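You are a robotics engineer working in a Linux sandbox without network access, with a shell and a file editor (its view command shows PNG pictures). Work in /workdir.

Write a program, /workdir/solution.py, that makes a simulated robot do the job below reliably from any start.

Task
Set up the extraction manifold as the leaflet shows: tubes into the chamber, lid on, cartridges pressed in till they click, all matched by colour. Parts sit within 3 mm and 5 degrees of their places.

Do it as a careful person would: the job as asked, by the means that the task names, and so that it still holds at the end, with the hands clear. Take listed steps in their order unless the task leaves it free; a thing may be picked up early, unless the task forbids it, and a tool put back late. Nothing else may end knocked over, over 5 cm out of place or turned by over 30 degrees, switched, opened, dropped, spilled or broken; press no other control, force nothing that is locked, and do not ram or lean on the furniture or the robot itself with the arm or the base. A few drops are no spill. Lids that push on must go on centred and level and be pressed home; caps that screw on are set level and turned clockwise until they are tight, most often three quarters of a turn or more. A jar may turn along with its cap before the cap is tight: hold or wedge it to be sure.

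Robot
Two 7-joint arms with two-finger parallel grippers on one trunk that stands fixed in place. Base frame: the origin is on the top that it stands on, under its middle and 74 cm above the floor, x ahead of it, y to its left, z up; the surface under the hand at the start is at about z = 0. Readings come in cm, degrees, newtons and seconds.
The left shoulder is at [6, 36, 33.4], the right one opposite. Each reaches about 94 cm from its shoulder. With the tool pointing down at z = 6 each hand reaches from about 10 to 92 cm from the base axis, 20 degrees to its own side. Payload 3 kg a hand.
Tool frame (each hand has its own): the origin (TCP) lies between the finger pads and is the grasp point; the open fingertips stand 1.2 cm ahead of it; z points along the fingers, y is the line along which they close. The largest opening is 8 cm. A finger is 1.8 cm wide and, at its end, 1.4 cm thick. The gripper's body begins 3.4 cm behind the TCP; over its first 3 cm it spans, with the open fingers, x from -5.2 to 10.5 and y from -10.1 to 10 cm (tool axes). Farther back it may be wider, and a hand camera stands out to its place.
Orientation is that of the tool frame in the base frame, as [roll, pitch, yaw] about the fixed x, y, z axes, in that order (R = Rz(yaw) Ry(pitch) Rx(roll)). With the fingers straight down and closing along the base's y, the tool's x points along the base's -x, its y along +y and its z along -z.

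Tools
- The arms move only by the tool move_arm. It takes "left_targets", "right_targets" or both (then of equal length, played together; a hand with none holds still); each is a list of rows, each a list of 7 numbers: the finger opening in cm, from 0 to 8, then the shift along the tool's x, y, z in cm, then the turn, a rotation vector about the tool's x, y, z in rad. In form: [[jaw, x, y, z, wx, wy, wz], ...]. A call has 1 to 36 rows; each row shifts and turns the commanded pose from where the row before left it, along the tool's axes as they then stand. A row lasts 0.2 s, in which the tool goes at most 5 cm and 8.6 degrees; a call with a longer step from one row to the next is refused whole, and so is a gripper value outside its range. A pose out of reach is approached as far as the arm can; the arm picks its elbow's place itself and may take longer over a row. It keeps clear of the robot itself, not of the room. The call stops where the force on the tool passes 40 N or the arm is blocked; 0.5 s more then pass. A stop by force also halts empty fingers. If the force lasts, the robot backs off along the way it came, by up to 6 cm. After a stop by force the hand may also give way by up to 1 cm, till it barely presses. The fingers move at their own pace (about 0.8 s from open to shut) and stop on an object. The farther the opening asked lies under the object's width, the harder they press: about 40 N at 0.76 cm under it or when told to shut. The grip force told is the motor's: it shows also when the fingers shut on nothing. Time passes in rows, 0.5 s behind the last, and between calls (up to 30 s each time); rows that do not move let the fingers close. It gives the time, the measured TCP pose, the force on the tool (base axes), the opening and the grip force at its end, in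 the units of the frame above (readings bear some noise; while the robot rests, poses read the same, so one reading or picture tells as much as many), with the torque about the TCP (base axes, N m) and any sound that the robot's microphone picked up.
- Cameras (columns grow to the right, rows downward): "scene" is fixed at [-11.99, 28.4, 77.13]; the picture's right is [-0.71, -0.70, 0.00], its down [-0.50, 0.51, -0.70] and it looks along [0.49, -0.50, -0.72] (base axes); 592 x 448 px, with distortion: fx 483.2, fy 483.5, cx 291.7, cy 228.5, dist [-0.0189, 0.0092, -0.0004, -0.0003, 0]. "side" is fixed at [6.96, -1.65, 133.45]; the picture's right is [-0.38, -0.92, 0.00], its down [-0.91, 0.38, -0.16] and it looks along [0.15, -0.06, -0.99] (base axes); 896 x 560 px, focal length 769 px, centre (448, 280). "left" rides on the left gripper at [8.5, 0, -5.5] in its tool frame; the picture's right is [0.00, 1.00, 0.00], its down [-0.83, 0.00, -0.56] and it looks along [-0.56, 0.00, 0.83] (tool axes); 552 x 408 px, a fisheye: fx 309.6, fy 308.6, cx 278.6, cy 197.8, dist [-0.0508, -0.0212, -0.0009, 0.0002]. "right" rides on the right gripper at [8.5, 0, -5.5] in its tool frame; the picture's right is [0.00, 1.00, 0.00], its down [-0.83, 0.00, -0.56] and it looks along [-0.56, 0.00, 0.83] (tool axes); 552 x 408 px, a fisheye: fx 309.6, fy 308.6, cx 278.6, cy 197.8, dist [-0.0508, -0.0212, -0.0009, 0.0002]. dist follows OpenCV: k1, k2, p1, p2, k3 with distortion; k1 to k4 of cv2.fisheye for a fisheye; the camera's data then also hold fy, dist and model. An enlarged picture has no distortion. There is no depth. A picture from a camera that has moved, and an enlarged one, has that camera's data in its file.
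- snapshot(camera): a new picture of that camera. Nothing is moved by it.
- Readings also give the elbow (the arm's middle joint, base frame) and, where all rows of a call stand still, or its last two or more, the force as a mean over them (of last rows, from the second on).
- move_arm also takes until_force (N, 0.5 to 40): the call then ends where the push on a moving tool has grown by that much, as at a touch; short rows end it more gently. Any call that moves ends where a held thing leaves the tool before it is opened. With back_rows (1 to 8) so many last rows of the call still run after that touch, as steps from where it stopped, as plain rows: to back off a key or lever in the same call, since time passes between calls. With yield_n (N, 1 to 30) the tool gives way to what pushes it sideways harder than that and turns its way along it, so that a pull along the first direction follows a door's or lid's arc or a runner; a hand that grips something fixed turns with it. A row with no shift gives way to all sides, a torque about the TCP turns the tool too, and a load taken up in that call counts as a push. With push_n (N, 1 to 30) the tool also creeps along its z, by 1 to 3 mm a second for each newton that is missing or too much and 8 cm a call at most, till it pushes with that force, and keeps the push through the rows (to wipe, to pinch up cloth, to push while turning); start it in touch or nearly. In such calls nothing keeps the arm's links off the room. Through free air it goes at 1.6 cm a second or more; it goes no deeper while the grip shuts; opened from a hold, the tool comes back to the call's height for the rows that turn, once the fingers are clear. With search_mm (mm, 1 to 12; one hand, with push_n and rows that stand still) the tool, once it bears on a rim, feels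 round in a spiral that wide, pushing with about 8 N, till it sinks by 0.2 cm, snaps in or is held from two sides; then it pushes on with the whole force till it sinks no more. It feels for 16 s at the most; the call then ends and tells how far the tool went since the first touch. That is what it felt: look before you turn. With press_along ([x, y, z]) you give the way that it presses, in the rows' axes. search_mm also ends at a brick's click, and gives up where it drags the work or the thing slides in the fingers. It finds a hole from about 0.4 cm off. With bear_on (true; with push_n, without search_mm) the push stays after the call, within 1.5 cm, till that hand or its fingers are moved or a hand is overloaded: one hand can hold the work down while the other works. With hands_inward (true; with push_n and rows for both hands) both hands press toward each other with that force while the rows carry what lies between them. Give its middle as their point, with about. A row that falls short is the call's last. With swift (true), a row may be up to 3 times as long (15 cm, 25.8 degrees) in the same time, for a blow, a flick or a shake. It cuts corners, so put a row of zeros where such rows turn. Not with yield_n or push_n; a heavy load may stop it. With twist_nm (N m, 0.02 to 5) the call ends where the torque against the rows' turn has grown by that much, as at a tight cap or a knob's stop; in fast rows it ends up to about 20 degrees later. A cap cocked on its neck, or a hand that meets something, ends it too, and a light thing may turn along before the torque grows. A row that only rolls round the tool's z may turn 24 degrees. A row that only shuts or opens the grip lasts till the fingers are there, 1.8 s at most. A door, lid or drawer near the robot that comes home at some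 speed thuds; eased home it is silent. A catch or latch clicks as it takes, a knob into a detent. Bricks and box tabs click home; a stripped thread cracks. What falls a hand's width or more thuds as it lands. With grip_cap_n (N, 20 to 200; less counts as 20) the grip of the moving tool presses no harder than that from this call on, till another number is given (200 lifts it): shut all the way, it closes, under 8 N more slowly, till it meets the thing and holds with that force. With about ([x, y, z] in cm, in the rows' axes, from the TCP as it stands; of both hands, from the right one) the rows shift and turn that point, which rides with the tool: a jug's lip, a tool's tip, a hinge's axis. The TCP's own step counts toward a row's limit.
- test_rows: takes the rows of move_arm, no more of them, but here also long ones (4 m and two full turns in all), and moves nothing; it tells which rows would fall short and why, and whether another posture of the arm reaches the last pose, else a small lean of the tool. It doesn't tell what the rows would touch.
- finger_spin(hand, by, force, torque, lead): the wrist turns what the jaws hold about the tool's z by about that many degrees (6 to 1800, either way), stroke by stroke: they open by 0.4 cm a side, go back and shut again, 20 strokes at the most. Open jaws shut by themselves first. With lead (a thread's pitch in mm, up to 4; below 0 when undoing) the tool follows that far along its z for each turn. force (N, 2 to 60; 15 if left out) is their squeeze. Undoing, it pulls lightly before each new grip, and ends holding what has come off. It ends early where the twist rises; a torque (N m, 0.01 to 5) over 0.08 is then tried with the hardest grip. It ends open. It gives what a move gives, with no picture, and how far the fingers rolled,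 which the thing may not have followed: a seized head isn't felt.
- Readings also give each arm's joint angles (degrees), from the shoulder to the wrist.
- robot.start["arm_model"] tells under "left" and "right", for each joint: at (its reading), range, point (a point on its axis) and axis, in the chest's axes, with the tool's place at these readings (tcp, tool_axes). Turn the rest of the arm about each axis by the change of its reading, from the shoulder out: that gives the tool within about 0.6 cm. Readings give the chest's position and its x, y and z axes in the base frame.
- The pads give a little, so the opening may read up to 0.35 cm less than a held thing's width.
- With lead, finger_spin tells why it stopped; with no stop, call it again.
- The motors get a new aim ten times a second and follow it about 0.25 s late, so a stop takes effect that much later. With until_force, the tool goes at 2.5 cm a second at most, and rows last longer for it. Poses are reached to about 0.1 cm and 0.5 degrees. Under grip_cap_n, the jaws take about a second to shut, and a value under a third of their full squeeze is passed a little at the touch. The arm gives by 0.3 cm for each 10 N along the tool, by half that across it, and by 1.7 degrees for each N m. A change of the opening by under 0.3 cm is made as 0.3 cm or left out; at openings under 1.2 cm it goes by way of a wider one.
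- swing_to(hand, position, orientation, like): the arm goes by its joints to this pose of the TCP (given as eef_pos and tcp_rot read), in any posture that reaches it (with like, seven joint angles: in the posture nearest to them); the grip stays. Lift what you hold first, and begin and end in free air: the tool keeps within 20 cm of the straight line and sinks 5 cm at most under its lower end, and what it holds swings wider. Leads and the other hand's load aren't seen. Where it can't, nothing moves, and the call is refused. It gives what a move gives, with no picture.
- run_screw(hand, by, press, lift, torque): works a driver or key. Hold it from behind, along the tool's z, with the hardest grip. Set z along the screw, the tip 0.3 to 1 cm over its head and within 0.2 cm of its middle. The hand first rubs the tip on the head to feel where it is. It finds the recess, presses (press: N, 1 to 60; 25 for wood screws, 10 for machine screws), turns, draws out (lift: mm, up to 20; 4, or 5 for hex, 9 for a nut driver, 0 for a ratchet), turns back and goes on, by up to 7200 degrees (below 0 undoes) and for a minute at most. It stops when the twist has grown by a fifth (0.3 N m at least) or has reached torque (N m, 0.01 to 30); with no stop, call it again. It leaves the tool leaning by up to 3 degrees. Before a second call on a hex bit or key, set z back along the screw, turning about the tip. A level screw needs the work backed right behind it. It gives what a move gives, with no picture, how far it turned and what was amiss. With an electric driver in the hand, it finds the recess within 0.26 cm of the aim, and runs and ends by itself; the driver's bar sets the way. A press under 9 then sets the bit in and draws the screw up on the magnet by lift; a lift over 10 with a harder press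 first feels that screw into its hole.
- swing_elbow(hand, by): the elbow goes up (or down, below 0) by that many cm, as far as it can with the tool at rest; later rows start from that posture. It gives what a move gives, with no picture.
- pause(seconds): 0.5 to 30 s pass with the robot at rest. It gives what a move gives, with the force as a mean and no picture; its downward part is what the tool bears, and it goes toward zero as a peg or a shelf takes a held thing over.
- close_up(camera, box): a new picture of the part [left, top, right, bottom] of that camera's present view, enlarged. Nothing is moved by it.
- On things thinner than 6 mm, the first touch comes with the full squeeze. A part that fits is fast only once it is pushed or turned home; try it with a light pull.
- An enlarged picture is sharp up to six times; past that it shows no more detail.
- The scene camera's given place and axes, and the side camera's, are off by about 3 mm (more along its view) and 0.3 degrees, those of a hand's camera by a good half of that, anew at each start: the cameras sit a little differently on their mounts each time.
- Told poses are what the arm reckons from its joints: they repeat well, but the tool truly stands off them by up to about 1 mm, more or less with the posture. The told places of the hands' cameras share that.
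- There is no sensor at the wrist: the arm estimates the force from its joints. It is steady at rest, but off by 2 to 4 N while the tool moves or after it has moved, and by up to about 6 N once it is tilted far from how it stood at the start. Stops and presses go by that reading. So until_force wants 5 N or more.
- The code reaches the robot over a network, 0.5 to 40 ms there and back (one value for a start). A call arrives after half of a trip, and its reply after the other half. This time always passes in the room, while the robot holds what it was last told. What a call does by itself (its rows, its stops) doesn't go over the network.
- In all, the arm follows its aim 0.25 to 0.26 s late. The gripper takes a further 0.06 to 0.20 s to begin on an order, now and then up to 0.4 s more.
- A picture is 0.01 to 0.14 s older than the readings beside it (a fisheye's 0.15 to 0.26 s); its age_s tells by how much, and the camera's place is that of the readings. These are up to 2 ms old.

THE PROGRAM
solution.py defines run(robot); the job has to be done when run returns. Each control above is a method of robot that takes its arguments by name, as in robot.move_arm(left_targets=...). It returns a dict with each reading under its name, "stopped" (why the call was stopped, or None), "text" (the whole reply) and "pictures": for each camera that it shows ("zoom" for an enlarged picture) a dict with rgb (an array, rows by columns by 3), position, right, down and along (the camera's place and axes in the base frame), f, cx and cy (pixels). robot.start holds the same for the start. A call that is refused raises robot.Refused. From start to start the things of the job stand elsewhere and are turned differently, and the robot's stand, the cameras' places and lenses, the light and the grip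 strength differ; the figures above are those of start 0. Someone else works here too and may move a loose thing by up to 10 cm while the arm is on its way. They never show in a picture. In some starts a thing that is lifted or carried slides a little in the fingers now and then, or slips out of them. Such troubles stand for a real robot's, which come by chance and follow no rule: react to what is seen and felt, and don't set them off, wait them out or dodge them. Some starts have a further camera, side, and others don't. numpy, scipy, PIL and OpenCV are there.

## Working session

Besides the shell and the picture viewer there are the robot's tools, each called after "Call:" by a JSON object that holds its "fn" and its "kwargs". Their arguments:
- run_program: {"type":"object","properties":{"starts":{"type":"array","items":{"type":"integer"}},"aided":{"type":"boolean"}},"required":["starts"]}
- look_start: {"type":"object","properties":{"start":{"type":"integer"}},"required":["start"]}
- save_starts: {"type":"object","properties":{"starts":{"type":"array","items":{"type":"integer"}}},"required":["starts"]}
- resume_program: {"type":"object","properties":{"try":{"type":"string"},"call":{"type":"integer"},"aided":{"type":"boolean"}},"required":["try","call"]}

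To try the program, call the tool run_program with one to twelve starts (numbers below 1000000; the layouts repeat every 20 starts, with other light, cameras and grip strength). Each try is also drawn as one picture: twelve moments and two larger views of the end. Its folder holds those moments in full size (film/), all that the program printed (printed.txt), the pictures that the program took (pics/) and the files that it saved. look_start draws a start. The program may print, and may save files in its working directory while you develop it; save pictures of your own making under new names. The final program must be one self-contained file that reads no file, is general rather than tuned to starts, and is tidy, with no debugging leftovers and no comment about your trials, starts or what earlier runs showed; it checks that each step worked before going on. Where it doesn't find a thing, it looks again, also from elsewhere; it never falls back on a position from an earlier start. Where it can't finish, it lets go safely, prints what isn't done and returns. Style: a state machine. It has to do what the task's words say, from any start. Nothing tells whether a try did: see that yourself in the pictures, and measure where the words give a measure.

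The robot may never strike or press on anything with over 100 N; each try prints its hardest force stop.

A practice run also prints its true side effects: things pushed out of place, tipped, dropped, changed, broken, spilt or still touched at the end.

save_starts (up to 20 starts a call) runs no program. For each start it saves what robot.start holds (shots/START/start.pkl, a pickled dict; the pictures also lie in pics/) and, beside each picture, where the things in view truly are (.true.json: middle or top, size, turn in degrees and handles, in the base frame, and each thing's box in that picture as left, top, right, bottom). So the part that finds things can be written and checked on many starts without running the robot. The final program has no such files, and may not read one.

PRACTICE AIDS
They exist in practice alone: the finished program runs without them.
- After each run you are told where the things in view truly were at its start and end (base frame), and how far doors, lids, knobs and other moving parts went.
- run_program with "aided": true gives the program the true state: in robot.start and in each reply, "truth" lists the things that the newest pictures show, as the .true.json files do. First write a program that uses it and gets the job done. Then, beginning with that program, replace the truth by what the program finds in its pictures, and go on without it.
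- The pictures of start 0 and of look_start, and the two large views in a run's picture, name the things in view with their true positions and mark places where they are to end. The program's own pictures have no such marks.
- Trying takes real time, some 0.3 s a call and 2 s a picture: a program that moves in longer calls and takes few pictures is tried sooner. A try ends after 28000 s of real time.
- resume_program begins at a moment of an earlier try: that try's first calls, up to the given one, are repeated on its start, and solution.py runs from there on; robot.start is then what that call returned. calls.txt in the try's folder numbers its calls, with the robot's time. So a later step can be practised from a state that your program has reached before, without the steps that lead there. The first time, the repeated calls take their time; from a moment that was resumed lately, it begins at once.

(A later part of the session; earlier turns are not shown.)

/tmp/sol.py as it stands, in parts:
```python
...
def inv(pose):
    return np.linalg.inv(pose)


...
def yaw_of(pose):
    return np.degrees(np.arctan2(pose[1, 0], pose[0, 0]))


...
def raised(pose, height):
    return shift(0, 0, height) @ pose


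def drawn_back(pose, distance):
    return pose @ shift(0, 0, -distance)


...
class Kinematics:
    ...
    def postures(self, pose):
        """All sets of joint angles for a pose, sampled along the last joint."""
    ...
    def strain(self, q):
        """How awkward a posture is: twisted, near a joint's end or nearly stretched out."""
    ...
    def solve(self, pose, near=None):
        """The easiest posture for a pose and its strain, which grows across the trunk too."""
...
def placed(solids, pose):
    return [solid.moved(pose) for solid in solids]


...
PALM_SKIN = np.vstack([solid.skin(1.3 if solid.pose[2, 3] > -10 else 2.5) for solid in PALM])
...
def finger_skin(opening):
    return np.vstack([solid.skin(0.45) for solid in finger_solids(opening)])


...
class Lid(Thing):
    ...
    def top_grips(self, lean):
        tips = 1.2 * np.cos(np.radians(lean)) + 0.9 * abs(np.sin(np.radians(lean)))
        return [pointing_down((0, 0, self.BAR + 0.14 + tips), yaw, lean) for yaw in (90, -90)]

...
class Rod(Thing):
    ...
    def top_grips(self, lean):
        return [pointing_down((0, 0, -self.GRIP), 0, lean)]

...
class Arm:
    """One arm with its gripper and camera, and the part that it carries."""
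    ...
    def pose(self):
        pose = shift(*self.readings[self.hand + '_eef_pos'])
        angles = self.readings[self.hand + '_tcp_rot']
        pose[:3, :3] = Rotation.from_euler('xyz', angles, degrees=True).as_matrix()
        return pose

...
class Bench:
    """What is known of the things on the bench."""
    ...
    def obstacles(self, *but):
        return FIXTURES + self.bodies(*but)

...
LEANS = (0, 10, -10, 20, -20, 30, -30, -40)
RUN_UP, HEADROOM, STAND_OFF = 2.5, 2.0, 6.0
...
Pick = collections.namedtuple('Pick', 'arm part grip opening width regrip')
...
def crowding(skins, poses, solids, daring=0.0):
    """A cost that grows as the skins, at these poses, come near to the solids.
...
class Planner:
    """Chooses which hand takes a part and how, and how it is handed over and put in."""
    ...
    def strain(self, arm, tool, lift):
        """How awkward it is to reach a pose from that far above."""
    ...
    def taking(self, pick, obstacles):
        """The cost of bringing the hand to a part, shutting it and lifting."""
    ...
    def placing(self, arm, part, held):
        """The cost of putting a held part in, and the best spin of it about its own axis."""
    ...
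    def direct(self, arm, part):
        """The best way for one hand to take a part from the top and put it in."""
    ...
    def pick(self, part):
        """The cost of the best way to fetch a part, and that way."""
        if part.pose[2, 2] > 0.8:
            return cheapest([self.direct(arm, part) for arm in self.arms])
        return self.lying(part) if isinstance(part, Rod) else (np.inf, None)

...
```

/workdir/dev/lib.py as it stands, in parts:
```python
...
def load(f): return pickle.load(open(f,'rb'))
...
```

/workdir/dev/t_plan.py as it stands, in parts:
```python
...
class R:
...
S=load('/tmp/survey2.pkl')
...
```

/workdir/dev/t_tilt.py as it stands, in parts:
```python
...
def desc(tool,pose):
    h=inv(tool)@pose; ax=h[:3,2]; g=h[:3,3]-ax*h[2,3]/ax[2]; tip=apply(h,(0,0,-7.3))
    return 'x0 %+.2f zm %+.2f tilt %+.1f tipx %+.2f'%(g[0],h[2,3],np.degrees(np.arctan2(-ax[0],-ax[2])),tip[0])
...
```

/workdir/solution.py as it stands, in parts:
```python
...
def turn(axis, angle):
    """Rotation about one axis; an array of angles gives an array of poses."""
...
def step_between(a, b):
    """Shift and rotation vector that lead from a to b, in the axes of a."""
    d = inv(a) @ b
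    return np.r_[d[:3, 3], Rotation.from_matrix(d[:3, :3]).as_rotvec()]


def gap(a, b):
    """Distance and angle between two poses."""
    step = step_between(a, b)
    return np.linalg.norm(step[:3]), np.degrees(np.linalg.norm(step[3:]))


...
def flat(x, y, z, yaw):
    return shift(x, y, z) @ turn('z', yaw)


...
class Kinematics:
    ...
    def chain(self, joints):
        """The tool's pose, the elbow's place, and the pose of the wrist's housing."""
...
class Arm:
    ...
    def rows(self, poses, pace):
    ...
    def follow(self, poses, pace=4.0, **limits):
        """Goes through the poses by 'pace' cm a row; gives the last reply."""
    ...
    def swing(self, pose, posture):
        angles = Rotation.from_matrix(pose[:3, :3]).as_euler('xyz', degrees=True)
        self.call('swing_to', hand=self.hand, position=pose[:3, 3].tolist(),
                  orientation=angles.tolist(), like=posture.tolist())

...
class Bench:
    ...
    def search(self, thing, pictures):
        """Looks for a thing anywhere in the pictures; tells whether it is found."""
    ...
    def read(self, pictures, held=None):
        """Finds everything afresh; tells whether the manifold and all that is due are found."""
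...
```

```bash
cd /workdir; grep -A12 "pick lid" runs/031_start131/log.txt | head -32 | cut -c1-250; grep -h -A16 "  read" runs/038_start151/log.txt | tail -17 | cut -c1-200; ls dev; cat src/h_bench.py
```

```text
  pick lid left tilt 0 depth -4.0 open 6.6 regrip False [24.83 -38.07 4.50|z 0.023 -0.004 -1.00|yaw -9.2]
== INSPECT lid #171 real 442
   #172 t268 l  n15  [ 26.59 -38.86  14.91] F [2.2, -0.5, -0.5] w 7.96 q[60,58,25,60,-21,66,-110]  
   #173 t269 l  n1  [ 26.55 -38.86  14.99] F [2.5, -0.4, -0.6] w 7.96   
  POSTURE want [  76.   60.    2.   52.   -4.   68. -111.] got [  60.   58.   25.   60.  -21.   66. -110.] [24.25 -41.02 14.82|z 0.023 -0.004 -1.00|yaw -9.2] off 3.2/4
   #176 t272 l  n2  [ 25.57 -33.03  14.8 ] F [0.3, -1.8, -0.6] w 7.96   
  POSTURE want [  73.   41.    2.   85.   -3.   53. -113.] got [ 46.  48.  38.  84. -34.  58. -97.] [25.53 -33.12 14.82|z 0.023 -0.004 -1.00|yaw -9.2] off 0.1/0
  fit40 lid p[175, 178] share 0.96 hits 253 moved 0.28/1.8 [24.85 -37.86 0.68|z 0.008 -0.001 1.00|yaw -99.0] 
  fit41 lid p[175, 178] share 0.96 hits 252 moved 0.00/0.0 [24.85 -37.86 0.68|z 0.008 -0.000 1.00|yaw -99.0] 
  pick lid left tilt 0 depth -4.0 open 6.6 regrip False [24.88 -37.86 4.65|z -0.008 0.000 -1.00|yaw -9.0]
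== FETCH lid #178 real 449
   #179 t274 l  n2  [ 24.93 -37.89  12.81] F [1.5, -1.0, 0.2] w 6.59   
  POSTURE want [  73.   53.    4.   67.   -3.   60. -112.] got [ 46.  67.  53.  64. -51.  71. -94.] [24.90 -37.86 12.81|z -0.008 0.000 -1.00|yaw -9.0] off 0.0/0
   #181 t277 l  n10 {'until_force': 9} [ 24.93 -37.92   8.14] F [0.9, -0.2, 0.6] w 6.59   
  fit42 lid p[183] share 0.98 hits 127 moved 0.10/0.0 [24.90 -37.85 0.72|z 0.001 -0.000 1.00|yaw -99.0] 
  fit43 lid p[175, 178, 183] share 0.96 hits 379 moved 0.10/0.1 [24.88 -37.86 0.70|z 0.002 -0.001 1.00|yaw -99.0] 
   #184 t280 l  n7 {'until_force': 9} [ 24.86 -37.91   4.61] F [0.6, 0.0, 0.7] w 6.59   
   #185 t281 l  n1 {'grip_cap_n': 20} [ 24.8  -37.86   4.62] F [0.4, 0.5, 1.9] w 5.37   
   #186 t282 l  n1 {'grip_cap_n': 200} [ 24.8  -37.86   4.62] F [1.0, 0.7, 4.0] w 5.37   
   #187 t284 l  n5  [ 24.86 -37.87   7.65] F [1.0, 0.2, -2.7] w 5.37   
   #188 t286 l  n6  [ 24.83 -37.8   15.48] F [1.6, -1.4, -1.6] w 5.37   
== CHOOSE lid #188 real 464
  read [10, 13, 16, 19, 25, 28, 31, 34] 175s
     chamber [24.08 -8.21 0.08|z -0.001 0.001 1.00|yaw -160.0]
     leaflet [47.59 0.00 0.00|z 0.000 0.000 1.00|yaw 0.0]
     tray [26.48 -38.03 -0.05|z 0.002 0.004 1.00|yaw 80.8]
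     tube holder [23.02 11.30 0.00|z 0.001 0.000 1.00|yaw 86.4]
     blue tube [22.81 9.14 8.39|z -0.012 0.005 1.00|yaw 0.0]
     green tube [23.41 17.92 8.39|z 0.012 0.007 1.00|yaw -0.0]
     yellow tube [22.55 4.73 8.38|z -0.002 -0.011 1.00|yaw -0.0]
     red tube [23.11 13.51 8.41|z 0.001 -0.004 1.00|yaw 0.0]
     lid [24.90 -37.87 0.84|z -0.002 0.004 1.00|yaw -99.2]
     blue cartridge [32.68 -32.44 8.38|z -0.001 0.009 1.00|yaw 0.0]
     green cartridge [31.97 -36.76 8.38|z 0.003 0.021 1.00|yaw -0.0]
     yellow cartridge [31.23 -41.12 8.35|z -0.004 -0.004 1.00|yaw -0.0]
     red cartridge [30.54 -45.46 8.36|z -0.004 0.014 1.00|yaw 0.0]
== CHOOSE  #34 real 224
  pick yellow tube left tilt -10 depth 0.4 open 3.2 regrip False [22.55 4.73 7.98|z -0.085 0.161 -0.98|yaw 120.1]
== INSPECT yellow tube #34 real 232
ba.py
base.py
cal1.pkl
cal13.pkl
cal8.pkl
collect.py
drop.py
ed.py
exp_reach.py
exp_text.py
flange.py
grid.py
hooks.py
ins.py
kin.py
last.py
lib.py
mont.py
mounts.pkl
moved.py
perch.py
shape.py
show.py
skew.py
sum.py
t_edge.py
t_fall.py
t_fallplot.py
t_hand.py
t_loose.py
t_lying.py
t_plan.py
t_refit.py
t_rod.py
t_slide.py
t_survey.py
t_tilt.py
t_top.py
taps.py
tilts.py
vis.py
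x_probe.py


# --------------------------------------------------------------------------- the bench

FIXTURES = [box((-20, 120), (-100, 100), (-10, 0)), box((-5, 8), (-5, 5), (0, 70)),
            cylinder(11.7, 0, 40, 6, 36), cylinder(11.7, 0, 40, 6, -36)]


class Bench:
    """What is known of the things on the bench."""

    def __init__(self):
        self.chamber, self.lid = Chamber('chamber'), Lid('lid')
        self.leaflet = Leaflet('leaflet')
        self.tubes = [Tube(f'{colour} tube', colour) for colour in COLOURS]
        self.cartridges = [Cartridge(f'{colour} cartridge', colour) for colour in COLOURS]
        self.tray, self.holder = Tray('tray'), Holder('tube holder')
        self.parts = [*self.tubes, self.lid, *self.cartridges]
        self.things = [self.chamber, self.leaflet, self.tray, self.holder, *self.parts]
        self.placed, self.done = set(), set()
        self.decoys = collections.defaultdict(list)
        self.lost = True

    def due(self):
        """The parts of the first step that is not finished."""
        for step in (self.tubes, [self.lid], self.cartridges):
            if left := [part for part in step if part not in self.done]:
                return left
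        return []

    def base(self):
        """What shows where the manifold stands."""
        return self.lid if self.lid in self.done else self.chamber

    def seat(self, part):
        """Where a part belongs."""
        if part is self.lid:
            return self.chamber.pose @ shift(0, 0, part.SEAT)
        base = self.lid if part in self.cartridges else self.chamber
        return base.pose @ shift(PLACES[part.colour], 0, part.SEAT)

    def in_place(self, part, within=0.35):
        """Whether a part is at its seat; a cartridge is judged by its tip, which snaps in."""
        seat = self.seat(part)
        point, tilt = (part.FOOT, 20) if isinstance(part, Cartridge) else (part.MIDDLE, 6)
        distance = np.linalg.norm(apply(part.pose, point) - apply(seat, point))
        perched = part is self.lid and part.perched()
        return distance < within and tilt_between(part.pose, seat) < tilt and not perched

    def bodies(self, *but):
        return [solid for thing in self.things if thing not in but for solid in thing.body()]

    def obstacles(self, *but):
        return FIXTURES + self.bodies(*but)

    def occluders(self, thing):
        return [solid for other in self.things if other is not thing for solid in other.screens()]

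    def deck(self):
        """The height of the tallest loose thing, wherever it may stand by now."""
        if self.placed & set(self.cartridges):
            return Lid.SEAT + Cartridge.SEAT
        return Lid.SEAT + Lid.PORT if self.lid in self.placed else Chamber.RIM

    def guesses(self, thing, pictures):
        screen = self.leaflet.body()
        if thing is self.chamber:
            heights = thing.RACK, Tube.SEAT + Tube.MIDDLE[2]
            return [pose for z in heights for pose in row_guesses(pictures, 0, z, screen)]
        if thing is self.lid:
            levels = [(z, 3.3) for z in (0, Board.TOP, 2.0, thing.SEAT, thing.SEAT + 0.6)]
            if thing in self.done:
                levels = [(thing.SEAT, 3.3), (thing.SEAT, Cartridge.SEAT + Cartridge.MIDDLE[2])]
            return [pose for level in levels for pose in row_guesses(pictures, *level, screen)]
        if isinstance(thing, Board):
            return board_guesses(pictures, thing, self.tray.body() if thing is self.holder else [])
        return rod_guesses(pictures, thing, screen + self.look_alikes(thing))

    def look_alikes(self, rod):
        """Solids round whatever else bears the colour of this tube or cartridge."""
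        twin = self.cartridges[COLOURS.index(rod.colour)]
        likes = [(self.lid, cylinder(1.0, 2.3, 3.9, PLACES[rod.colour])),
                 (self.chamber, box((-9.3, 9.3), (-4.3, 4.3), (0, Chamber.RIM))),
                 (twin, cylinder(1.1, -4, -0.8))]
        return self.decoys[rod] + [solid.moved(thing.pose) for thing, solid in likes
                                   if thing is not rod and thing.pose is not None]

    def locate(self, thing, pictures):
        """Measures a thing where it was last; tells whether it is still there."""
        pose = best_fit(thing, [thing.pose], pictures, self.occluders(thing), doubt=thing.doubt)
        if pose is None:
            thing.doubt /= 2
        return self.put(thing, pose)

    def search(self, thing, pictures):
        """Looks for a thing anywhere in the pictures; tells whether it is found."""
        guesses = [*self.guesses(thing, pictures)] + ([] if thing.pose is None else [thing.pose])
        taken = self.look_alikes(thing) if isinstance(thing, Rod) else []
        pose = best_fit(thing, guesses, pictures, self.occluders(thing), taken)
        if pose is None and taken and thing in self.due() and self.base().pose is not None:
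            holes = [self.base().pose @ shift(x, 0, thing.SEAT + 0.2) for x in PLACES.values()]
            pose = best_fit(thing, holes, pictures, self.occluders(thing))
        return self.put(thing, pose)

    def sunk(self, points):
        """How deep points seem to lie in the bench or in a board."""
        ground = np.zeros(len(points))
        for board in (self.tray, self.holder):
            if board.pose is not None:
                beyond = np.abs(apply(inv(board.pose), points)[:, :2]) - board.HALF
                ground[beyond.max(1) < -0.4] = board.TOP
        return (ground - points[:, 2]).max()

    def put(self, thing, pose):
        """Notes a thing's pose, if there is one; what is already assembled goes with it."""
        if pose is None:
            return False
        if isinstance(thing, Rod) and pose[2, 2] < 0.7:
            pose = raised(pose, np.clip(self.sunk(apply(pose, thing.skin)), 0, 0.35))
        thing.pose = pose
        if thing is self.base():
            if thing is self.lid and gap(pose, self.seat(thing))[0] > 0.7:
                self.chamber.pose = flat(*pose[:2, 3], 0, yaw_of(pose))
            for part in self.done - {self.lid}:
                part.pose = self.seat(part)
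        return True

    def read(self, pictures, held=None):
        """Finds everything afresh; tells whether the manifold and all that is due are found."""
        find_leaflet(self.leaflet, pictures)
        things = [self.lid, self.chamber, *self.cartridges, self.tray, self.holder, *self.tubes]
        loose = set(things) - self.done - {self.chamber, held}
        for thing in loose:
            thing.pose = None
        found = [thing for thing in things
                 if (thing in loose or thing is self.base()) and self.search(thing, pictures)]
        self.lost = self.base() not in found
        wanted = [] if held else [self.leaflet, *self.due()]
        return not self.lost and all(thing.pose is not None for thing in wanted)
```

```bash
cd /workdir; export OMP_NUM_THREADS=1 OPENBLAS_NUM_THREADS=1; cat dev/t_plan.py | head -60; cat dev/lib.py | head -40; cat src/a_geometry.py src/c_solids.py
```

```text
import sys;sys.path.insert(0,'/workdir/dev')
from lib import *
import time
class R:
    def __init__(s,n): s.start=load(f'/workdir/shots/{n}/start.pkl')
S=load('/tmp/survey2.pkl')
def desc(pick):
    if pick is None:return 'NONE'
    g=pick.grip;m=inv(g)[:3,2]
    return f"{pick.arm.hand[0]}{np.degrees(np.arctan2(-m[0],-m[2])):.0f}"+('' if from_the_top(g) else f"/d{-g[2,3]:.1f}/b{np.hypot(*g[:2,3]):.2f}/o{pick.opening}/r{tilt_between(pick.part.pose@g,turn('x',180)):.0f}")+('/REGRIP' if pick.regrip else '')
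def setpose(arm,T):
    arm.readings[arm.hand+'_eef_pos']=T[:3,3];arm.readings[arm.hand+'_tcp_rot']=Rotation.from_matrix(T[:3,:3]).as_euler('xyz',degrees=True)
def one(s,change=None):
    t0=time.time();b=Bench();r=R(s%20);rd=dict(r.start);arms=[Arm(r,h,rd) for h in('right','left')];P=Planner(b,arms)
    for t in b.things: t.pose=S[s%20][t.name][0]
    b.leaflet.solids=S[s%20]['leaflet'][1];o=[s];n=0
    if change and not change(b,s):return
    while b.due():
        due=b.due();st=[p for p in due if p.pose[2,2]>.8]
        res=[(P.pick(p),p) for p in (st[:1] or due)]
        (c,pick),p=min(res,key=lambda x:x[0][0])
        if c>4 or not st: o.append(f'{p.name[0]}{p.name.split()[-1][0].upper()}:{desc(pick)}={c:.1f}')
        if pick and pick.regrip and n<5:
            n+=1;a=pick.arm;a.part=p;a.held=inv(pick.grip);setpose(a,p.pose@pick.grip);rd[a.hand+'_grip_width']=pick.width
            T=P.clear_spot(a);a.part=None;o.append('NOSPOT' if T is None else f'->({T[0,3]:.0f},{T[1,3]:.0f})')
            if T is not None: p.pose=T@a.held;continue
        p.pose=b.seat(p);b.done.add(p);b.placed.add(p)
    print(*o,round(time.time()-t0),flush=True)
if __name__=='__main__':
    from multiprocessing import Pool
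    Pool(2).map(one,[int(a) for a in sys.argv[1:]] or range(20),1)
import glob,pickle,sys,os
sys.path.insert(0,'/workdir/dev')
for _f in sorted(glob.glob('/workdir/src/*.py')): exec(compile(open(_f).read(),_f,'exec'))
from mont import mont
np.set_printoptions(precision=3,suppress=True,linewidth=170)
def load(f): return pickle.load(open(f,'rb'))
MOUNT=shift(8.5,0,-5.5)@turn('y',-34.2)@turn('z',90)
def draw(p,items,scale=1,crop=None):
    im=np.clip(p.rgb[:,:,::-1],0,255).astype(np.uint8)
    im=cv2.resize(im,None,fx=scale,fy=scale,interpolation=cv2.INTER_CUBIC);U=[]
    for thing,pose in items:
        t=p.trace(thing,pose,())
        if not len(t[0]):continue
        u=(p.project(t[0])+.5)*scale;U.append(u)
        for a in u: cv2.circle(im,(int(a[0]*4-2),int(a[1]*4-2)),4,(255,0,255),-1,cv2.LINE_AA,2)
    if crop and U:
        U=np.vstack(U);c=(U.min(0)+U.max(0))/2;r=np.ptp(U,axis=0).max()/2*1.3+10
        im=cv2.resize(cv2.getRectSubPix(im,(int(2*r),int(2*r)),tuple(c)),(crop,crop),interpolation=cv2.INTER_CUBIC)
    return im
def tool_of(read,h):
    T=shift(*read[h+'_eef_pos']);T[:3,:3]=Rotation.from_euler('xyz',read[h+'_tcp_rot'],degrees=True).as_matrix();return T
_M=load('/workdir/dev/mounts.pkl')
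def gains_of(s,h):
    return 140/np.median(np.vstack([load(f'/workdir/data/{s}/z{h}{k}.pkl')['pic']['rgb'].reshape(-1,3)[::7] for k in range(3)]),0)
_G={}
def pic(s,n):
    d=load(f'/workdir/data/{s}/{n}.pkl');h=d['hand'][0]
    if (s,h) not in _G:_G[s,h]=gains_of(s,h)
    return Picture(d['pic'],d['tool']@_M[s,h],_G[s,h],placed(finger_solids(d['jaw']),d['tool']))
def truth(s):
    T={}
    for n in('zr0','zr1','zr2','zl0','zl1','zl2','t0'):
        t=load(f'/workdir/data/{s}/{n}.pkl')['truth']
        for k in set(x['name'] for x in t):
            v=[x for x in t if x['name']==k]
            if len(v)>len(T.get(k,[])):T[k]=v
    return T
def rundir(a): return sorted(glob.glob(f'/workdir/runs/{a}*'))[0]
def rpic(d,n):
    x=load(f'{d}/p{n}.pkl');data=dict(x['data'],rgb=cv2.imdecode(x['jpg'],1))
"""Sets up the extraction manifold: tubes into the chamber, lid on, cartridges clicked in.

Everything is found with the two hand cameras, by fitting the outlines of the parts to the
pictures. Lengths are in cm, angles in degrees, poses are 4 x 4 matrices.
"""
import collections
import contextlib
import enum
import functools
import itertools

import cv2
import numpy as np
from scipy.ndimage import gaussian_filter1d
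from scipy.spatial.transform import Rotation

# --------------------------------------------------------------------------- geometry

UP = np.array([0.0, 0.0, 1.0])


def turn(axis, angle):
    """Rotation about one axis; an array of angles gives an array of poses."""
    a = np.radians(np.asarray(angle, float))
    i, j, k = {'x': (0, 1, 2), 'y': (1, 2, 0), 'z': (2, 0, 1)}[axis]
    pose = np.zeros(a.shape + (4, 4))
    pose[..., i, i] = pose[..., 3, 3] = 1
    pose[..., j, j] = pose[..., k, k] = np.cos(a)
    pose[..., k, j] = np.sin(a)
    pose[..., j, k] = -np.sin(a)
    return pose


def shift(x, y, z):
    pose = np.eye(4)
    pose[:3, 3] = x, y, z
    return pose


def inv(pose):
    return np.linalg.inv(pose)


def apply(pose, points):
    return np.asarray(points, float) @ pose[:3, :3].T + pose[:3, 3]


def unit(v):
    return v / (np.linalg.norm(v, axis=-1, keepdims=True) + 1e-12)


def twist(step):
    """The pose made of a shift and a rotation vector."""
    pose = shift(*step[:3])
    pose[:3, :3] = Rotation.from_rotvec(step[3:]).as_matrix()
    return pose


def step_between(a, b):
    """Shift and rotation vector that lead from a to b, in the axes of a."""
    d = inv(a) @ b
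    return np.r_[d[:3, 3], Rotation.from_matrix(d[:3, :3]).as_rotvec()]


def gap(a, b):
    """Distance and angle between two poses."""
    step = step_between(a, b)
    return np.linalg.norm(step[:3]), np.degrees(np.linalg.norm(step[3:]))


def blend(a, b, t):
    return a @ twist(step_between(a, b) * t)


def flat(x, y, z, yaw):
    return shift(x, y, z) @ turn('z', yaw)


def yaw_of(pose):
    return np.degrees(np.arctan2(pose[1, 0], pose[0, 0]))


def pointing_down(point, yaw=0.0, lean=0.0):
    """A tool pose; at yaw 0 its camera is toward -x, and a lean lowers the camera's side."""
    return flat(*point, yaw) @ turn('y', 180 - lean)


def raised(pose, height):
    return shift(0, 0, height) @ pose


def drawn_back(pose, distance):
    return pose @ shift(0, 0, -distance)


def tilt_between(a, b):
    """The angle between the z axes of two poses."""
    return np.degrees(np.arccos(np.clip(a[:3, 2] @ b[:3, 2], -1, 1)))



# --------------------------------------------------------------------------- solids

class Solid:
    """A box, or with a radius a cylinder along its z."""

    def __init__(self, pose, half, radius=0.0):
        self.pose, self.back, self.half, self.radius = pose, inv(pose), np.array(half), radius
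        self.extent = self.half + [radius, radius, 0]
        span = np.abs(pose[:3, :3]) @ self.extent
        self.low, self.high = pose[:3, 3] - span, pose[:3, 3] + span

    def moved(self, pose):
        return Solid(pose @ self.pose, self.half, self.radius)

    def own_distance(self, local):
        q = np.abs(local) - self.half
        across = (np.hypot(np.maximum(q[..., 0], 0), np.maximum(q[..., 1], 0))
                  + np.minimum(np.maximum(q[..., 0], q[..., 1]), 0) - self.radius)
        return (np.hypot(np.maximum(across, 0), np.maximum(q[..., 2], 0))
                + np.minimum(np.maximum(across, q[..., 2]), 0))

    def distance(self, points):
        return self.own_distance(apply(self.back, points))

    def hides(self, eye, points, margin=0.0):
        """Which of the points lie behind this solid, seen from the eye."""
        origin = apply(self.back, eye)
        ray = apply(self.back, points) - origin + 1e-9
        ends = (np.array([-1, 1])[:, None, None] * (self.extent + margin) - origin) / ray
        enter, leave = np.maximum(ends.min(0).max(1), 0), np.minimum(ends.max(0).min(1), 1)
        hit = enter < leave
        if self.radius and hit.any():
            nearest = -(ray[:, :2] @ origin[:2]) / (ray[:, :2] ** 2).sum(1)
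            spot = origin[:2] + np.clip(nearest, enter, leave)[:, None] * ray[:, :2]
            hit &= np.hypot(*spot.T) < self.radius + margin
        return hit

    def skin(self, spacing):
        """Points all over the surface."""
        axes = [np.linspace(-e, e, int(np.ceil(2 * e / spacing)) + 1) for e in self.extent]
        grid = np.stack(np.meshgrid(*axes), -1).reshape(-1, 3)
        grid = grid[np.isclose(np.abs(grid), self.extent).any(1)]
        if self.radius:
            grid[:, :2] /= np.maximum(1, np.hypot(*grid[:, :2].T) / self.radius)[:, None]
        return apply(self.pose, grid)


def box(x, y, z):
    """A box by its spans along the three axes."""
    spans = np.array([x, y, z], float)
    return Solid(shift(*spans.mean(1)), np.ptp(spans, axis=1) / 2)


def cylinder(radius, low, high, x=0.0, y=0.0):
    return Solid(shift(x, y, (low + high) / 2), (0, 0, (high - low) / 2), radius)


def placed(solids, pose):
    return [solid.moved(pose) for solid in solids]


def near(solids, points, margin):
    """The solids that may come within the margin of the points."""
    low, high = points.min(0) - margin, points.max(0) + margin
    return [solid for solid in solids if (solid.low < high).all() and (solid.high > low).all()]


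def clearance(points, solids, enough=3.0):
    """The least distance from the points to the solids, as far as it is under 'enough'."""
    points = np.atleast_2d(points)
    return min([enough] + [solid.distance(points).min() for solid in near(solids, points, enough)])


def finger_solids(opening):
    solids = []
    for side in (1, -1):
        finger = shift(0, side * opening / 2, 0) @ turn('z', 90 - 90 * side)
        slope = shift(0, 1.42, -0.3) @ turn('x', 30)
        solids += placed([box((-0.9, 0.9), (0, 1.42), (-0.55, 1.2)),
                          box((-1.0, 1.0), (-0.8, 0), (-3.4, 0)).moved(slope)], finger)
    return solids


PALM = [box((-2.5, 2.5), (-10.1, 10.1), (-11.5, -3.4)),
        box((-5.3, -2.4), (-1.8, 1.8), (-8.6, -4.2)),
        box((2.4, 10.7), (-1.8, 1.8), (-9.6, -4.1)),
        cylinder(4.8, -24, -11.5),
        box((-3, 3), (0, 9.2), (-15.5, -11.5))]
PALM_SKIN = np.vstack([solid.skin(1.3 if solid.pose[2, 3] > -10 else 2.5) for solid in PALM])
WRIST_SKIN = cylinder(6.0, -5.5, 13).skin(1.5)


@functools.cache
def finger_skin(opening):
    return np.vstack([solid.skin(0.45) for solid in finger_solids(opening)])


def hand_skin(opening):
    return np.vstack([PALM_SKIN, finger_skin(round(opening, 1))])
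```

```bash
cd /workdir; export OMP_NUM_THREADS=1 OPENBLAS_NUM_THREADS=1; cat > dev/t_lid.py <<'E'
import sys;sys.path.insert(0,'/workdir/dev')
from t_plan import *
def setup(s):
    b=Bench();r=R(s%20);rd=dict(r.start);arms=[Arm(r,h,rd) for h in('right','left')];P=Planner(b,arms)
    for t in b.things: t.pose=S[s%20][t.name][0]
    b.leaflet.solids=S[s%20]['leaflet'][1]
    for p in b.tubes: p.pose=b.seat(p);b.done.add(p);b.placed.add(p)
    return b,arms,P
if __name__=='__main__':
  for s in map(int,sys.argv[1:]):
    b,arms,P=setup(s);lid=b.lid;ob=b.obstacles(lid)
    print(s,'lid',lid.pose[:3,3],yaw_of(lid.pose),'chamber',b.chamber.pose[:3,3],yaw_of(b.chamber.pose))
    for arm in arms:
      for lean in LEANS:
        for gi,g in enumerate(lid.top_grips(lean)):
            pl=P.placing(arm,lid,inv(g))[0];pk=Pick(arm,lid,g,6.6,5.4,False);tk=P.taking(pk,ob)
            tool=lid.pose@g;start=drawn_back(tool,RUN_UP);way=[tool,drawn_back(tool,RUN_UP/2),*(raised(start,z) for z in (0,3,7))]
            cr=crowding([finger_skin(6.6),PALM_SKIN],way,ob)
            ik=[arm.kinematics.solve(raised(tool,z))[1] for z in (0,7,14)]
            seat=b.seat(lid)@g; ik2=[arm.kinematics.solve(raised(seat,z))[1] for z in (0,5,10)]
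            print(f'  {arm.hand:5} lean {lean:3} g{gi} place {pl:.1f} take {tk:.1f} crowd {cr:.1f}',np.round(ik,1),np.round(ik2,1))
E
ls /tmp/survey2.pkl && python3 dev/t_lid.py 11
```

```text
/tmp/survey2.pkl
11 lid [ 25.011 -37.872   1.054] -99.7901201066893 chamber [24.194 -8.29   0.225] -159.8776589453136
  right lean   0 g0 place 3.2 take inf crowd inf [inf inf inf] [3.2 2.4 1.6]
  right lean   0 g1 place 1.9 take inf crowd 0.7 [inf inf inf] [1.9 1.6 0.9]
  right lean  10 g0 place 3.3 take inf crowd inf [inf inf inf] [3.3 2.5 1.8]
  right lean  10 g1 place 2.8 take inf crowd inf [inf inf inf] [2.7 2.6 1.9]
  right lean -10 g0 place 2.8 take inf crowd inf [inf inf inf] [2.7 2.6 1.9]
  right lean -10 g1 place 0.8 take inf crowd inf [inf inf inf] [0.8 0.6 0.2]
  right lean  20 g0 place 2.9 take inf crowd inf [inf inf inf] [2.9 2.1 1.8]
  right lean  20 g1 place 3.0 take inf crowd inf [inf inf inf] [2.6 3.1 2.6]
  right lean -20 g0 place 3.0 take inf crowd inf [inf inf inf] [2.6 3.1 2.6]
  right lean -20 g1 place 0.1 take inf crowd inf [inf inf inf] [0.1 0.1 0. ]
  right lean  30 g0 place 2.4 take inf crowd inf [inf inf inf] [2.2 2.2 1.8]
  right lean  30 g1 place 3.0 take inf crowd inf [4.1 5.4 2.7] [2.5 3.4 3.1]
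  right lean -30 g0 place 3.0 take inf crowd inf [4.1 5.2 2.7] [2.5 3.4 3.1]
  right lean -30 g1 place 0.1 take inf crowd inf [inf inf inf] [0.1 0.  0. ]
  right lean -40 g0 place 3.2 take inf crowd inf [1.  1.4 0.9] [3.2 4.2 3.7]
  right lean -40 g1 place 0.7 take inf crowd inf [inf inf inf] [0.1 0.1 0.1]
  left  lean   0 g0 place 0.0 take inf crowd inf [2.2 2.2 2.2] [0. 0. 0.]
  left  lean   0 g1 place 0.0 take 3.0 crowd 0.7 [2.2 2.2 2.2] [0. 0. 0.]
  left  lean  10 g0 place 0.0 take inf crowd inf [2.2 2.2 2.2] [0. 0. 0.]
  left  lean  10 g1 place 0.0 take inf crowd inf [2.2 2.2 2.2] [0.  0.  0.2]
  left  lean -10 g0 place 0.0 take inf crowd inf [2.2 2.2 2.2] [0.  0.  0.2]
  left  lean -10 g1 place 0.0 take inf crowd inf [2.2 2.2 2.2] [0. 0. 0.]
  left  lean  20 g0 place 0.0 take inf crowd inf [2.3 2.3 2.3] [0. 0. 0.]
  left  lean  20 g1 place 0.0 take inf crowd inf [3.1 2.7 3. ] [0. 0. 0.]
  left  lean -20 g0 place 0.0 take inf crowd inf [3.1 2.7 3. ] [0. 0. 0.]
  left  lean -20 g1 place 0.0 take inf crowd inf [2.3 2.3 2.3] [0. 0. 0.]
  left  lean  30 g0 place 0.2 take inf crowd inf [2.4 2.3 2.3] [0.2 0.1 0.1]
  left  lean  30 g1 place 0.0 take inf crowd inf [inf inf inf] [0. 0. 0.]
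  left  lean -30 g0 place 0.0 take inf crowd inf [inf inf inf] [0. 0. 0.]
  left  lean -30 g1 place 0.2 take inf crowd inf [2.4 2.3 2.3] [0.2 0.1 0.1]
  left  lean -40 g0 place 0.0 take inf crowd inf [inf inf inf] [0. 0. 0.]
  left  lean -40 g1 place inf take inf crowd inf [2.5 2.4 2.4] [inf 2.2 0.5]
```

```bash
cd /workdir; export OMP_NUM_THREADS=1 OPENBLAS_NUM_THREADS=1; cat > /tmp/x.py <<'E'
import sys;sys.path.insert(0,'/workdir/dev')
from t_lid import *
b,arms,P=setup(11);lid=b.lid
print(arms[0].kinematics.low,arms[0].kinematics.high)
g=lid.top_grips(0)[1]
for z in (0,7,14):
    T=raised(lid.pose@g,z);k=arms[0].kinematics
    q=k.postures(T);print(z,len(q))
    if len(q):
        s=k.strain(q);o=np.argsort(s)
        for i in o[:60:12]: print('   ',q[i].round(),s[i].round(1))
for s in range(20):
    b,arms,P=setup(s);c,p=P.pick(b.lid);print(s,b.lid.pose[:2,3].round(),desc(p),round(c,1),end=' | ')
    print([ (a.hand[0],round(P.direct(a,b.lid)[0],1)) for a in arms])
E
python3 /tmp/x.py; sed -n 170,184p runs/038_start151/calls.txt
```

```text
[-164.  -99. -164.    6. -164.  -33. -209.] [164.  99. 164. 174. 164. 179. 119.]
0 149
    [-11.  11.  19. 164. 147.  -7.  50.] 102.8
    [   1.   10.  -21.  165. -145.   -6.  -45.] 102.8
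    [   1.   10.  -22.  165. -142.   -6.  -49.] 102.9
    [-12.  10.  23. 166. 138.  -6.  63.] 103.1
    [   2.   10.  -25.  167. -135.   -6.  -58.] 103.2
7 206
    [ 69. -13. -62. 165. 149. -23.  45.] 105.8
    [ -82.  -14.   63.  166. -147.  -24.  -40.] 105.9
    [ -76.  -11.   61.  165. -154.  -23.  -31.] 106.1
    [ 63. -10. -59. 164. 156. -22.  37.] 106.4
    [ -73.  -10.   58.  164. -157.  -22.  -26.] 106.8
14 0
0 [ 29. -33.] l-10 2.0 | [('r', inf), ('l', np.float64(2.0))]
1 [ 28. -19.] l10 0.8 | [('r', inf), ('l', np.float64(0.8))]
2 [ 24. -29.] l0 2.0 | [('r', np.float64(14.6)), ('l', np.float64(2.0))]
3 [ 23. -22.] l0 1.1 | [('r', inf), ('l', np.float64(1.1))]
4 [ 23. -31.] l0 3.0 | [('r', inf), ('l', np.float64(3.0))]
5 [ 29. -15.] l0 0.3 | [('r', np.float64(4.1)), ('l', np.float64(0.3))]
6 [ 24. -26.] l0 0.8 | [('r', np.float64(7.9)), ('l', np.float64(0.8))]
7 [ 23. -26.] l0 1.9 | [('r', inf), ('l', np.float64(1.9))]
8 [ 28. -20.] l0 0.5 | [('r', inf), ('l', np.float64(0.5))]
9 [ 23. -29.] l0 2.0 | [('r', inf), ('l', np.float64(2.0))]
10 [ 27. -30.] l-10 1.6 | [('r', inf), ('l', np.float64(1.6))]
11 [ 25. -38.] l0 3.0 | [('r', inf), ('l', np.float64(3.0))]
12 [ 24. -26.] l0 2.0 | [('r', inf), ('l', np.float64(2.0))]
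13 [ 23. -20.] l0 0.6 | [('r', inf), ('l', np.float64(0.6))]
14 [ 22. -25.] l0 5.5 | [('r', inf), ('l', np.float64(5.5))]
15 [ 23. -15.] l0 2.6 | [('r', inf), ('l', np.float64(2.6))]
16 [ 23. -31.] l0 2.2 | [('r', inf), ('l', np.float64(2.2))]
17 [ 27. -27.] l-10 1.4 | [('r', inf), ('l', np.float64(1.4))]
18 [ 25. -26.] l-10 1.6 | [('r', inf), ('l', np.float64(1.6))]
19 [ 23. -20.] l-10 1.3 | [('r', inf), ('l', np.float64(1.3))]
170 288.5 s close_up
171 294.0 s move_arm
172 294.8 s move_arm
173 295.8 s pause
174 295.8 s close_up
175 296.9 s move_arm
176 298.0 s swing_elbow
177 299.0 s pause
178 299.0 s close_up
179 300.9 s move_arm
180 301.7 s move_arm
181 302.5 s swing_elbow
182 303.2 s move_arm
183 303.9 s move_arm
184 304.7 s move_arm
```

```bash
cd /workdir; cat > /tmp/probe.py <<'E'

def run(robot):
    np.set_printoptions(precision=1, suppress=True, linewidth=200)
    rd = dict(robot.start)
    print(list(rd.keys()))
    import pickle
    rd.setdefault('arm_model', MODEL)
    class RR:
        start = dict(rd, pictures=PICS, arm_model=MODEL); Refused = robot.Refused
        def __getattr__(s, k): return getattr(robot, k)
    R, L = [Arm(RR(), h, rd) for h in ('right', 'left')]
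    def show(t): print(t, L.pose[:3, 3], L.joints, 'elbow', rd['left_elbow'])
    def test(*poses):
        print('TEST', robot.test_rows(left_targets=L.rows(poses, 1.0)[:36])['text'][:600])
    show('start')
    print('right', R.joints, R.pose[:3, 3])
    G = lambda x, y, z, yaw=-9.2: flat(x, y, z, yaw) @ turn('y', 180) @ turn('z', 180) @ turn('z', 0)
    G = lambda x, y, z, yaw=-9.2: flat(x, y, z, yaw) @ turn('x', 180)
    print(gap(L.pose, G(25.67, -32.93, 14.8)))
    L.opening = 6.6
    test(G(24.87, -37.86, 12.8))
    test(G(24.87, -33, 14.8), G(24.87, -42, 14.8))
    test(G(24.87, -33, 8), G(24.87, -42, 8))
    test(G(24.87, -33, 22), G(24.87, -42, 22))
    for z in (22, 12.8):
        goal = G(24.87, -37.86, z)
        q = L.kinematics.solve(goal)[0]
        try:
            L.swing(goal, q); show(f'swung {z} {q}')
            test(G(24.87, -37.86, 4.7)); test(G(24.87, -44, z))
        except Trouble as e: print(z, q, e)
    for z in (16,):
        goal = G(24.87, -30, z)
        q = L.kinematics.solve(goal)[0]
        try:
            L.swing(goal, q); show(f'swung {z} {q}')
            test(G(24.87, -37.86, 12.8), G(24.87, -37.86, 4.7))
            r = L.follow([G(24.87, -37.86, 12.8)]); show('went'); print(r['text'][:500])
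        except Trouble as e: print(z, q, e)
E
python3 - <<'E'
import pickle,glob
s=pickle.load(open('/workdir/shots/11/start.pkl','rb'))
import numpy as np, json
def conv(o):
    if isinstance(o,dict): return {k:conv(v) for k,v in o.items() if k!='rgb'}
    if isinstance(o,np.ndarray): return o.tolist()
    if isinstance(o,(list,tuple)): return [conv(v) for v in o]
    if isinstance(o,np.generic): return o.item()
    return o
src=''.join(open(f).read() for f in sorted(glob.glob('/workdir/src/*.py')))
open('/tmp/head.py','w').write(src+f"\nMODEL={conv(s['arm_model'])!r}\nPICS={conv({h:s['pictures'][h] for h in ('left','right')})!r}\n")
E
cat /tmp/head.py /tmp/probe.py > solution.py; python3 -c "import ast;ast.parse(open('solution.py').read());print('ok')"
```

```text
ok
```

Call:
{"fn": "resume_program", "kwargs": {"try": "038_start151", "call": 178}}

```text
start 151: the program ran to its end; ended at 299 s after 7 calls; force stops 0; side effects: none; picture: runs/039_start151/film.png
truly, at the start (base frame, cm): manifold chamber middle [22.5, -8.8, 4.8], turned -160.0 degrees; collection tube middle [23.4, 17.9, 4.6], turned -94.0 degrees; collection tube middle [23.2, 13.5, 4.6], turned -94.0 degrees; collection tube middle [22.9, 9.2, 4.6], turned -94.0 degrees; collection tube middle [22.6, 4.8, 4.6], turned -94.0 degrees; manifold lid middle [24.9, -37.9, 2.6], turned -99.0 degrees; extraction cartridge middle [32.7, -32.5, 4.7], turned -99.0 degrees; extraction cartridge middle [32.0, -36.8, 4.7], turned -99.0 degrees; extraction cartridge middle [31.3, -41.1, 4.7], turned -99.0 degrees; extraction cartridge middle [30.6, -45.5, 4.7], turned -99.0 degrees; manifold leaflet middle [57.7, -16.1, 13.3], turned -90.0 degrees; lens wipe box middle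 [59.0, -61.0, 3.5], turned -97.0 degrees; cartridge holder middle [26.5, -38.1, 1.0], turned -99.0 degrees; collection tube holder middle [23.0, 11.3, 1.7], turned -94.0 degrees
truly, at the end (base frame, cm): manifold chamber middle [22.5, -8.8, 4.8], turned -160.0 degrees; collection tube middle [22.2, -8.9, 4.8], turned -88.0 degrees; collection tube middle [29.7, -6.2, 4.8], turned -134.0 degrees; collection tube middle [18.4, -10.2, 4.8], turned -58.0 degrees; collection tube middle [25.9, -7.5, 4.8], turned -89.0 degrees; manifold lid middle [24.9, -37.9, 2.6], turned -99.0 degrees; extraction cartridge middle [32.7, -32.5, 4.7], turned -99.0 degrees; extraction cartridge middle [32.0, -36.8, 4.7], turned -99.0 degrees; extraction cartridge middle [31.3, -41.1, 4.7], turned -99.0 degrees; extraction cartridge middle [30.6, -45.5, 4.7], turned -99.0 degrees; cartridge holder middle [26.5, -38.1, 1.0], turned -99.0 degrees; manifold leaflet middle [57.7, -16.1, 13.3], turned -90.0 degrees; lens wipe box middle [59.0, -61.0, 3.5], turned -97.0 degrees
['stopped', 'text', 'clock', 'left_eef_pos', 'left_tcp_rot', 'left_ft_force', 'left_wrist_torque', 'left_grip_width', 'left_finger_force', 'left_joint angles', 'left_elbow', 'right_eef_pos', 'right_tcp_rot', 'right_ft_force', 'right_wrist_torque', 'right_grip_width', 'right_finger_force', 'right_joint angles', 'right_elbow', 'chest position', 'chest axes', '1.43 times; it has an f, cx and cy of its own', 'pictures', 'arm_model']
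start [ 25.7 -32.9  14.8] [ 38.1  54.4  49.7  83.  -44.4  62.9 -92.9] elbow [24.79, 13.31, 47.51]
right [-12.1 -30.7  -8.  105.1  -5.2  95.3   4.9] [ 40.8 -52.3  63.9]
(np.float64(0.017320508075691982), np.float64(0.4999996344585028))
TEST left hand would fall short: row 6 (row 6: the arm would meet the other arm; short by 0.9 cm and 0.0 degrees; no clear posture reaches the last pose from here; it does with the tool turned by [-12.0, -9.0, 0.0] degrees about the base axes)
TEST left hand would fall short: row 5, 6, 7, 8, 9, 10 (row 5: the arm would meet the other arm; short by 1.0 cm and 0.0 degrees; no clear posture reaches the last pose from here; it does with the tool turned by [-30.0, 5.0, 0.0] degrees about the base axes)
TEST left hand would fall short: row 16 (row 16: the arm would meet the other arm; short by 1.0 cm and 0.0 degrees; no clear posture reaches the last pose from here; it does with the tool turned by [-24.0, -18.0, 0.0] degrees about the base axes)
TEST left hand would fall short: row 17 (row 17: the arm is stretched; short by 0.4 cm and 0.0 degrees; no clear posture reaches the last pose from here; it does with the tool turned by [-30.0, 5.0, 0.0] degrees about the base axes)
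22 [  76.5   46.8   -1.4   64.6    1.1   68.6 -114. ] the left arm refused a move: it found no way there; nothing moved
12.8 [  76.4   52.9   -1.1   67.6    1.    59.5 -114. ] the left arm refused a move: it found no way there; nothing moved
16 [  73.7   35.     0.4   94.2   -0.3   50.8 -115. ] the left arm refused a move: it found no way there; nothing moved
```

```bash
cd /workdir; cat > /tmp/probe.py <<'E'

def run(robot):
    import re
    np.set_printoptions(precision=1, suppress=True, linewidth=200)
    rd = dict(robot.start)
    class RR:
        start = dict(rd, pictures=PICS, arm_model=MODEL); Refused = robot.Refused
        def __getattr__(s, k): return getattr(robot, k)
    R, L = [Arm(RR(), h, rd) for h in ('right', 'left')]
    G = lambda x, y, z, yaw=-9.2: flat(x, y, z, yaw) @ turn('x', 180)
    L.opening = 6.6
    L.follow([G(28, -24, 16)])
    print('left', L.joints)
    def limit(x, z, yaw=-9.2):
        rows = L.rows([G(x, -24, z, yaw)], 3.0); n = len(rows)
        rows += [[6.6, *step_between(G(x, -24, z, yaw), G(x, -25, z, yaw)).tolist()]] * 24
        t = robot.test_rows(left_targets=rows[:36])['text']
        m = re.search(r'\(row (\d+): ([^;]*); short by ([\d.]+)', t)
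        return f'{-24 - (int(m[1]) - n) + float(m[3]):.1f}{m[2].split()[-1][0]}' if m else 'ok'
    def table(name):
        print(name, R.joints, R.pose[:3, 3], [[limit(x, z) for z in (5, 12.8, 18)] for x in (21, 24.9)])
    table('as is')
    for q in ([-25, -30, 0, 105, 0, 95, 0], [0, -30, 0, 105, 0, 95, 0], [20, -30, -45, 105, 0, 95, 0], [45, -30, -70, 105, 0, 95, 0], [10, -60, -40, 80, 0, 120, 0], [-60, -30, 0, 105, 0, 95, 0], [-90, 20, 0, 90, 0, 70, 0], [-155, 30, 120, 105, 0, 95, 0]):
        q = np.array(q, float)
        try:
            R.swing(R.kinematics.chain(q)[0], q); table('swung')
        except Trouble as e: print(q, e)
E
cat /tmp/head.py /tmp/probe.py > solution.py; python3 -c "import ast;ast.parse(open('solution.py').read());print('ok')"
```

```text
ok
```

Call:
{"fn": "resume_program", "kwargs": {"try": "038_start151", "call": 178}}

```text
start 151: the program ran to its end; ended at 320 s after 63 calls; force stops 0; side effects: none; picture: runs/040_start151/film.png
truly, at the start (base frame, cm): manifold chamber middle [22.5, -8.8, 4.8], turned -160.0 degrees; collection tube middle [23.4, 17.9, 4.6], turned -94.0 degrees; collection tube middle [23.2, 13.5, 4.6], turned -94.0 degrees; collection tube middle [22.9, 9.2, 4.6], turned -94.0 degrees; collection tube middle [22.6, 4.8, 4.6], turned -94.0 degrees; manifold lid middle [24.9, -37.9, 2.6], turned -99.0 degrees; extraction cartridge middle [32.7, -32.5, 4.7], turned -99.0 degrees; extraction cartridge middle [32.0, -36.8, 4.7], turned -99.0 degrees; extraction cartridge middle [31.3, -41.1, 4.7], turned -99.0 degrees; extraction cartridge middle [30.6, -45.5, 4.7], turned -99.0 degrees; manifold leaflet middle [57.7, -16.1, 13.3], turned -90.0 degrees; lens wipe box middle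 [59.0, -61.0, 3.5], turned -97.0 degrees; cartridge holder middle [26.5, -38.1, 1.0], turned -99.0 degrees; collection tube holder middle [23.0, 11.3, 1.7], turned -94.0 degrees
truly, at the end (base frame, cm): manifold chamber middle [22.5, -8.8, 4.8], turned -160.0 degrees; collection tube middle [22.2, -8.9, 4.8], turned -88.0 degrees; collection tube middle [29.7, -6.2, 4.8], turned -134.0 degrees; collection tube middle [18.4, -10.2, 4.8], turned -58.0 degrees; collection tube middle [25.9, -7.5, 4.8], turned -89.0 degrees; manifold lid middle [24.9, -37.9, 2.6], turned -99.0 degrees; extraction cartridge middle [32.7, -32.5, 4.7], turned -99.0 degrees; extraction cartridge middle [32.0, -36.8, 4.7], turned -99.0 degrees; extraction cartridge middle [31.3, -41.1, 4.7], turned -99.0 degrees; extraction cartridge middle [30.6, -45.5, 4.7], turned -99.0 degrees; cartridge holder middle [26.5, -38.1, 1.0], turned -99.0 degrees; manifold leaflet middle [57.7, -16.1, 13.3], turned -90.0 degrees; collection tube holder middle [23.0, 11.3, 1.7], turned -94.0 degrees
left [ 22.4  42.4  54.4 104.9 -42.2  54.9 -93.7]
as is [-12.  -30.6  -8.  105.2  -5.1  95.3   4.9] [ 40.8 -52.3  63.9] [['-31.4b', '-31.0a', '-32.0a'], ['-42.1s', '-37.0a', '-38.0a']]
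swung [-24.4 -30.   -0.3 105.1  -0.3  94.9   0.4] [ 41.  -52.2  63.9] [['-31.4b', '-30.0a', '-30.0a'], ['-41.0a', '-33.0a', '-33.0a']]
swung [ -0.1 -30.2   0.2 105.3  -0.1  94.7   0.3] [ 44.5 -35.9  63.9] [['-31.4b', '-33.0a', '-34.0a'], ['-42.0s', '-40.0a', '-41.0a']]
swung [ 20.8 -30.4 -45.5 105.   -0.3  95.    0.4] [ 42.4 -59.4  56.8] [['-31.4b', '-37.0a', '-38.0a'], ['-41.3a', '-41.0a', '-41.3a']]
swung [ 43.7 -28.  -69.9 104.9   1.7  95.2  -1.5] [ 46.  -60.7  47.9] [['-31.4b', '-35.0a', '-28.6a'], ['-40.1a', '-40.0a', '-40.1a']]
swung [-11.5 -43.2 -48.   79.   17.5 123.4 -19.1] [  7.9 -65.5  75.7] [['-31.4b', '-32.0a', '-32.0a'], ['-42.0s', '-38.0a', '-40.0a']]
swung [-61.3 -29.8   0.9 104.8   0.3  95.2  -0.2] [ 25.3 -69.4  64. ] [['-25.4a', '-23.3a', '-22.2a'], ['-34.1a', '-31.0a', '-32.0a']]
swung [-88.9  20.   -1.2  90.    0.3  70.   -0.3] [   6.1 -102.3   34.2] [['-29.1a', '-27.0a', '-23.2a'], ['-38.0a', '-32.1a', '-32.1a']]
swung [-151.7   33.3  119.   105.2   -2.8   94.9    2.9] [ 39.6 -66.7  51.8] [['-31.4b', '-37.0a', '-39.0a'], ['-41.1a', '-40.0a', '-40.5a']]
```

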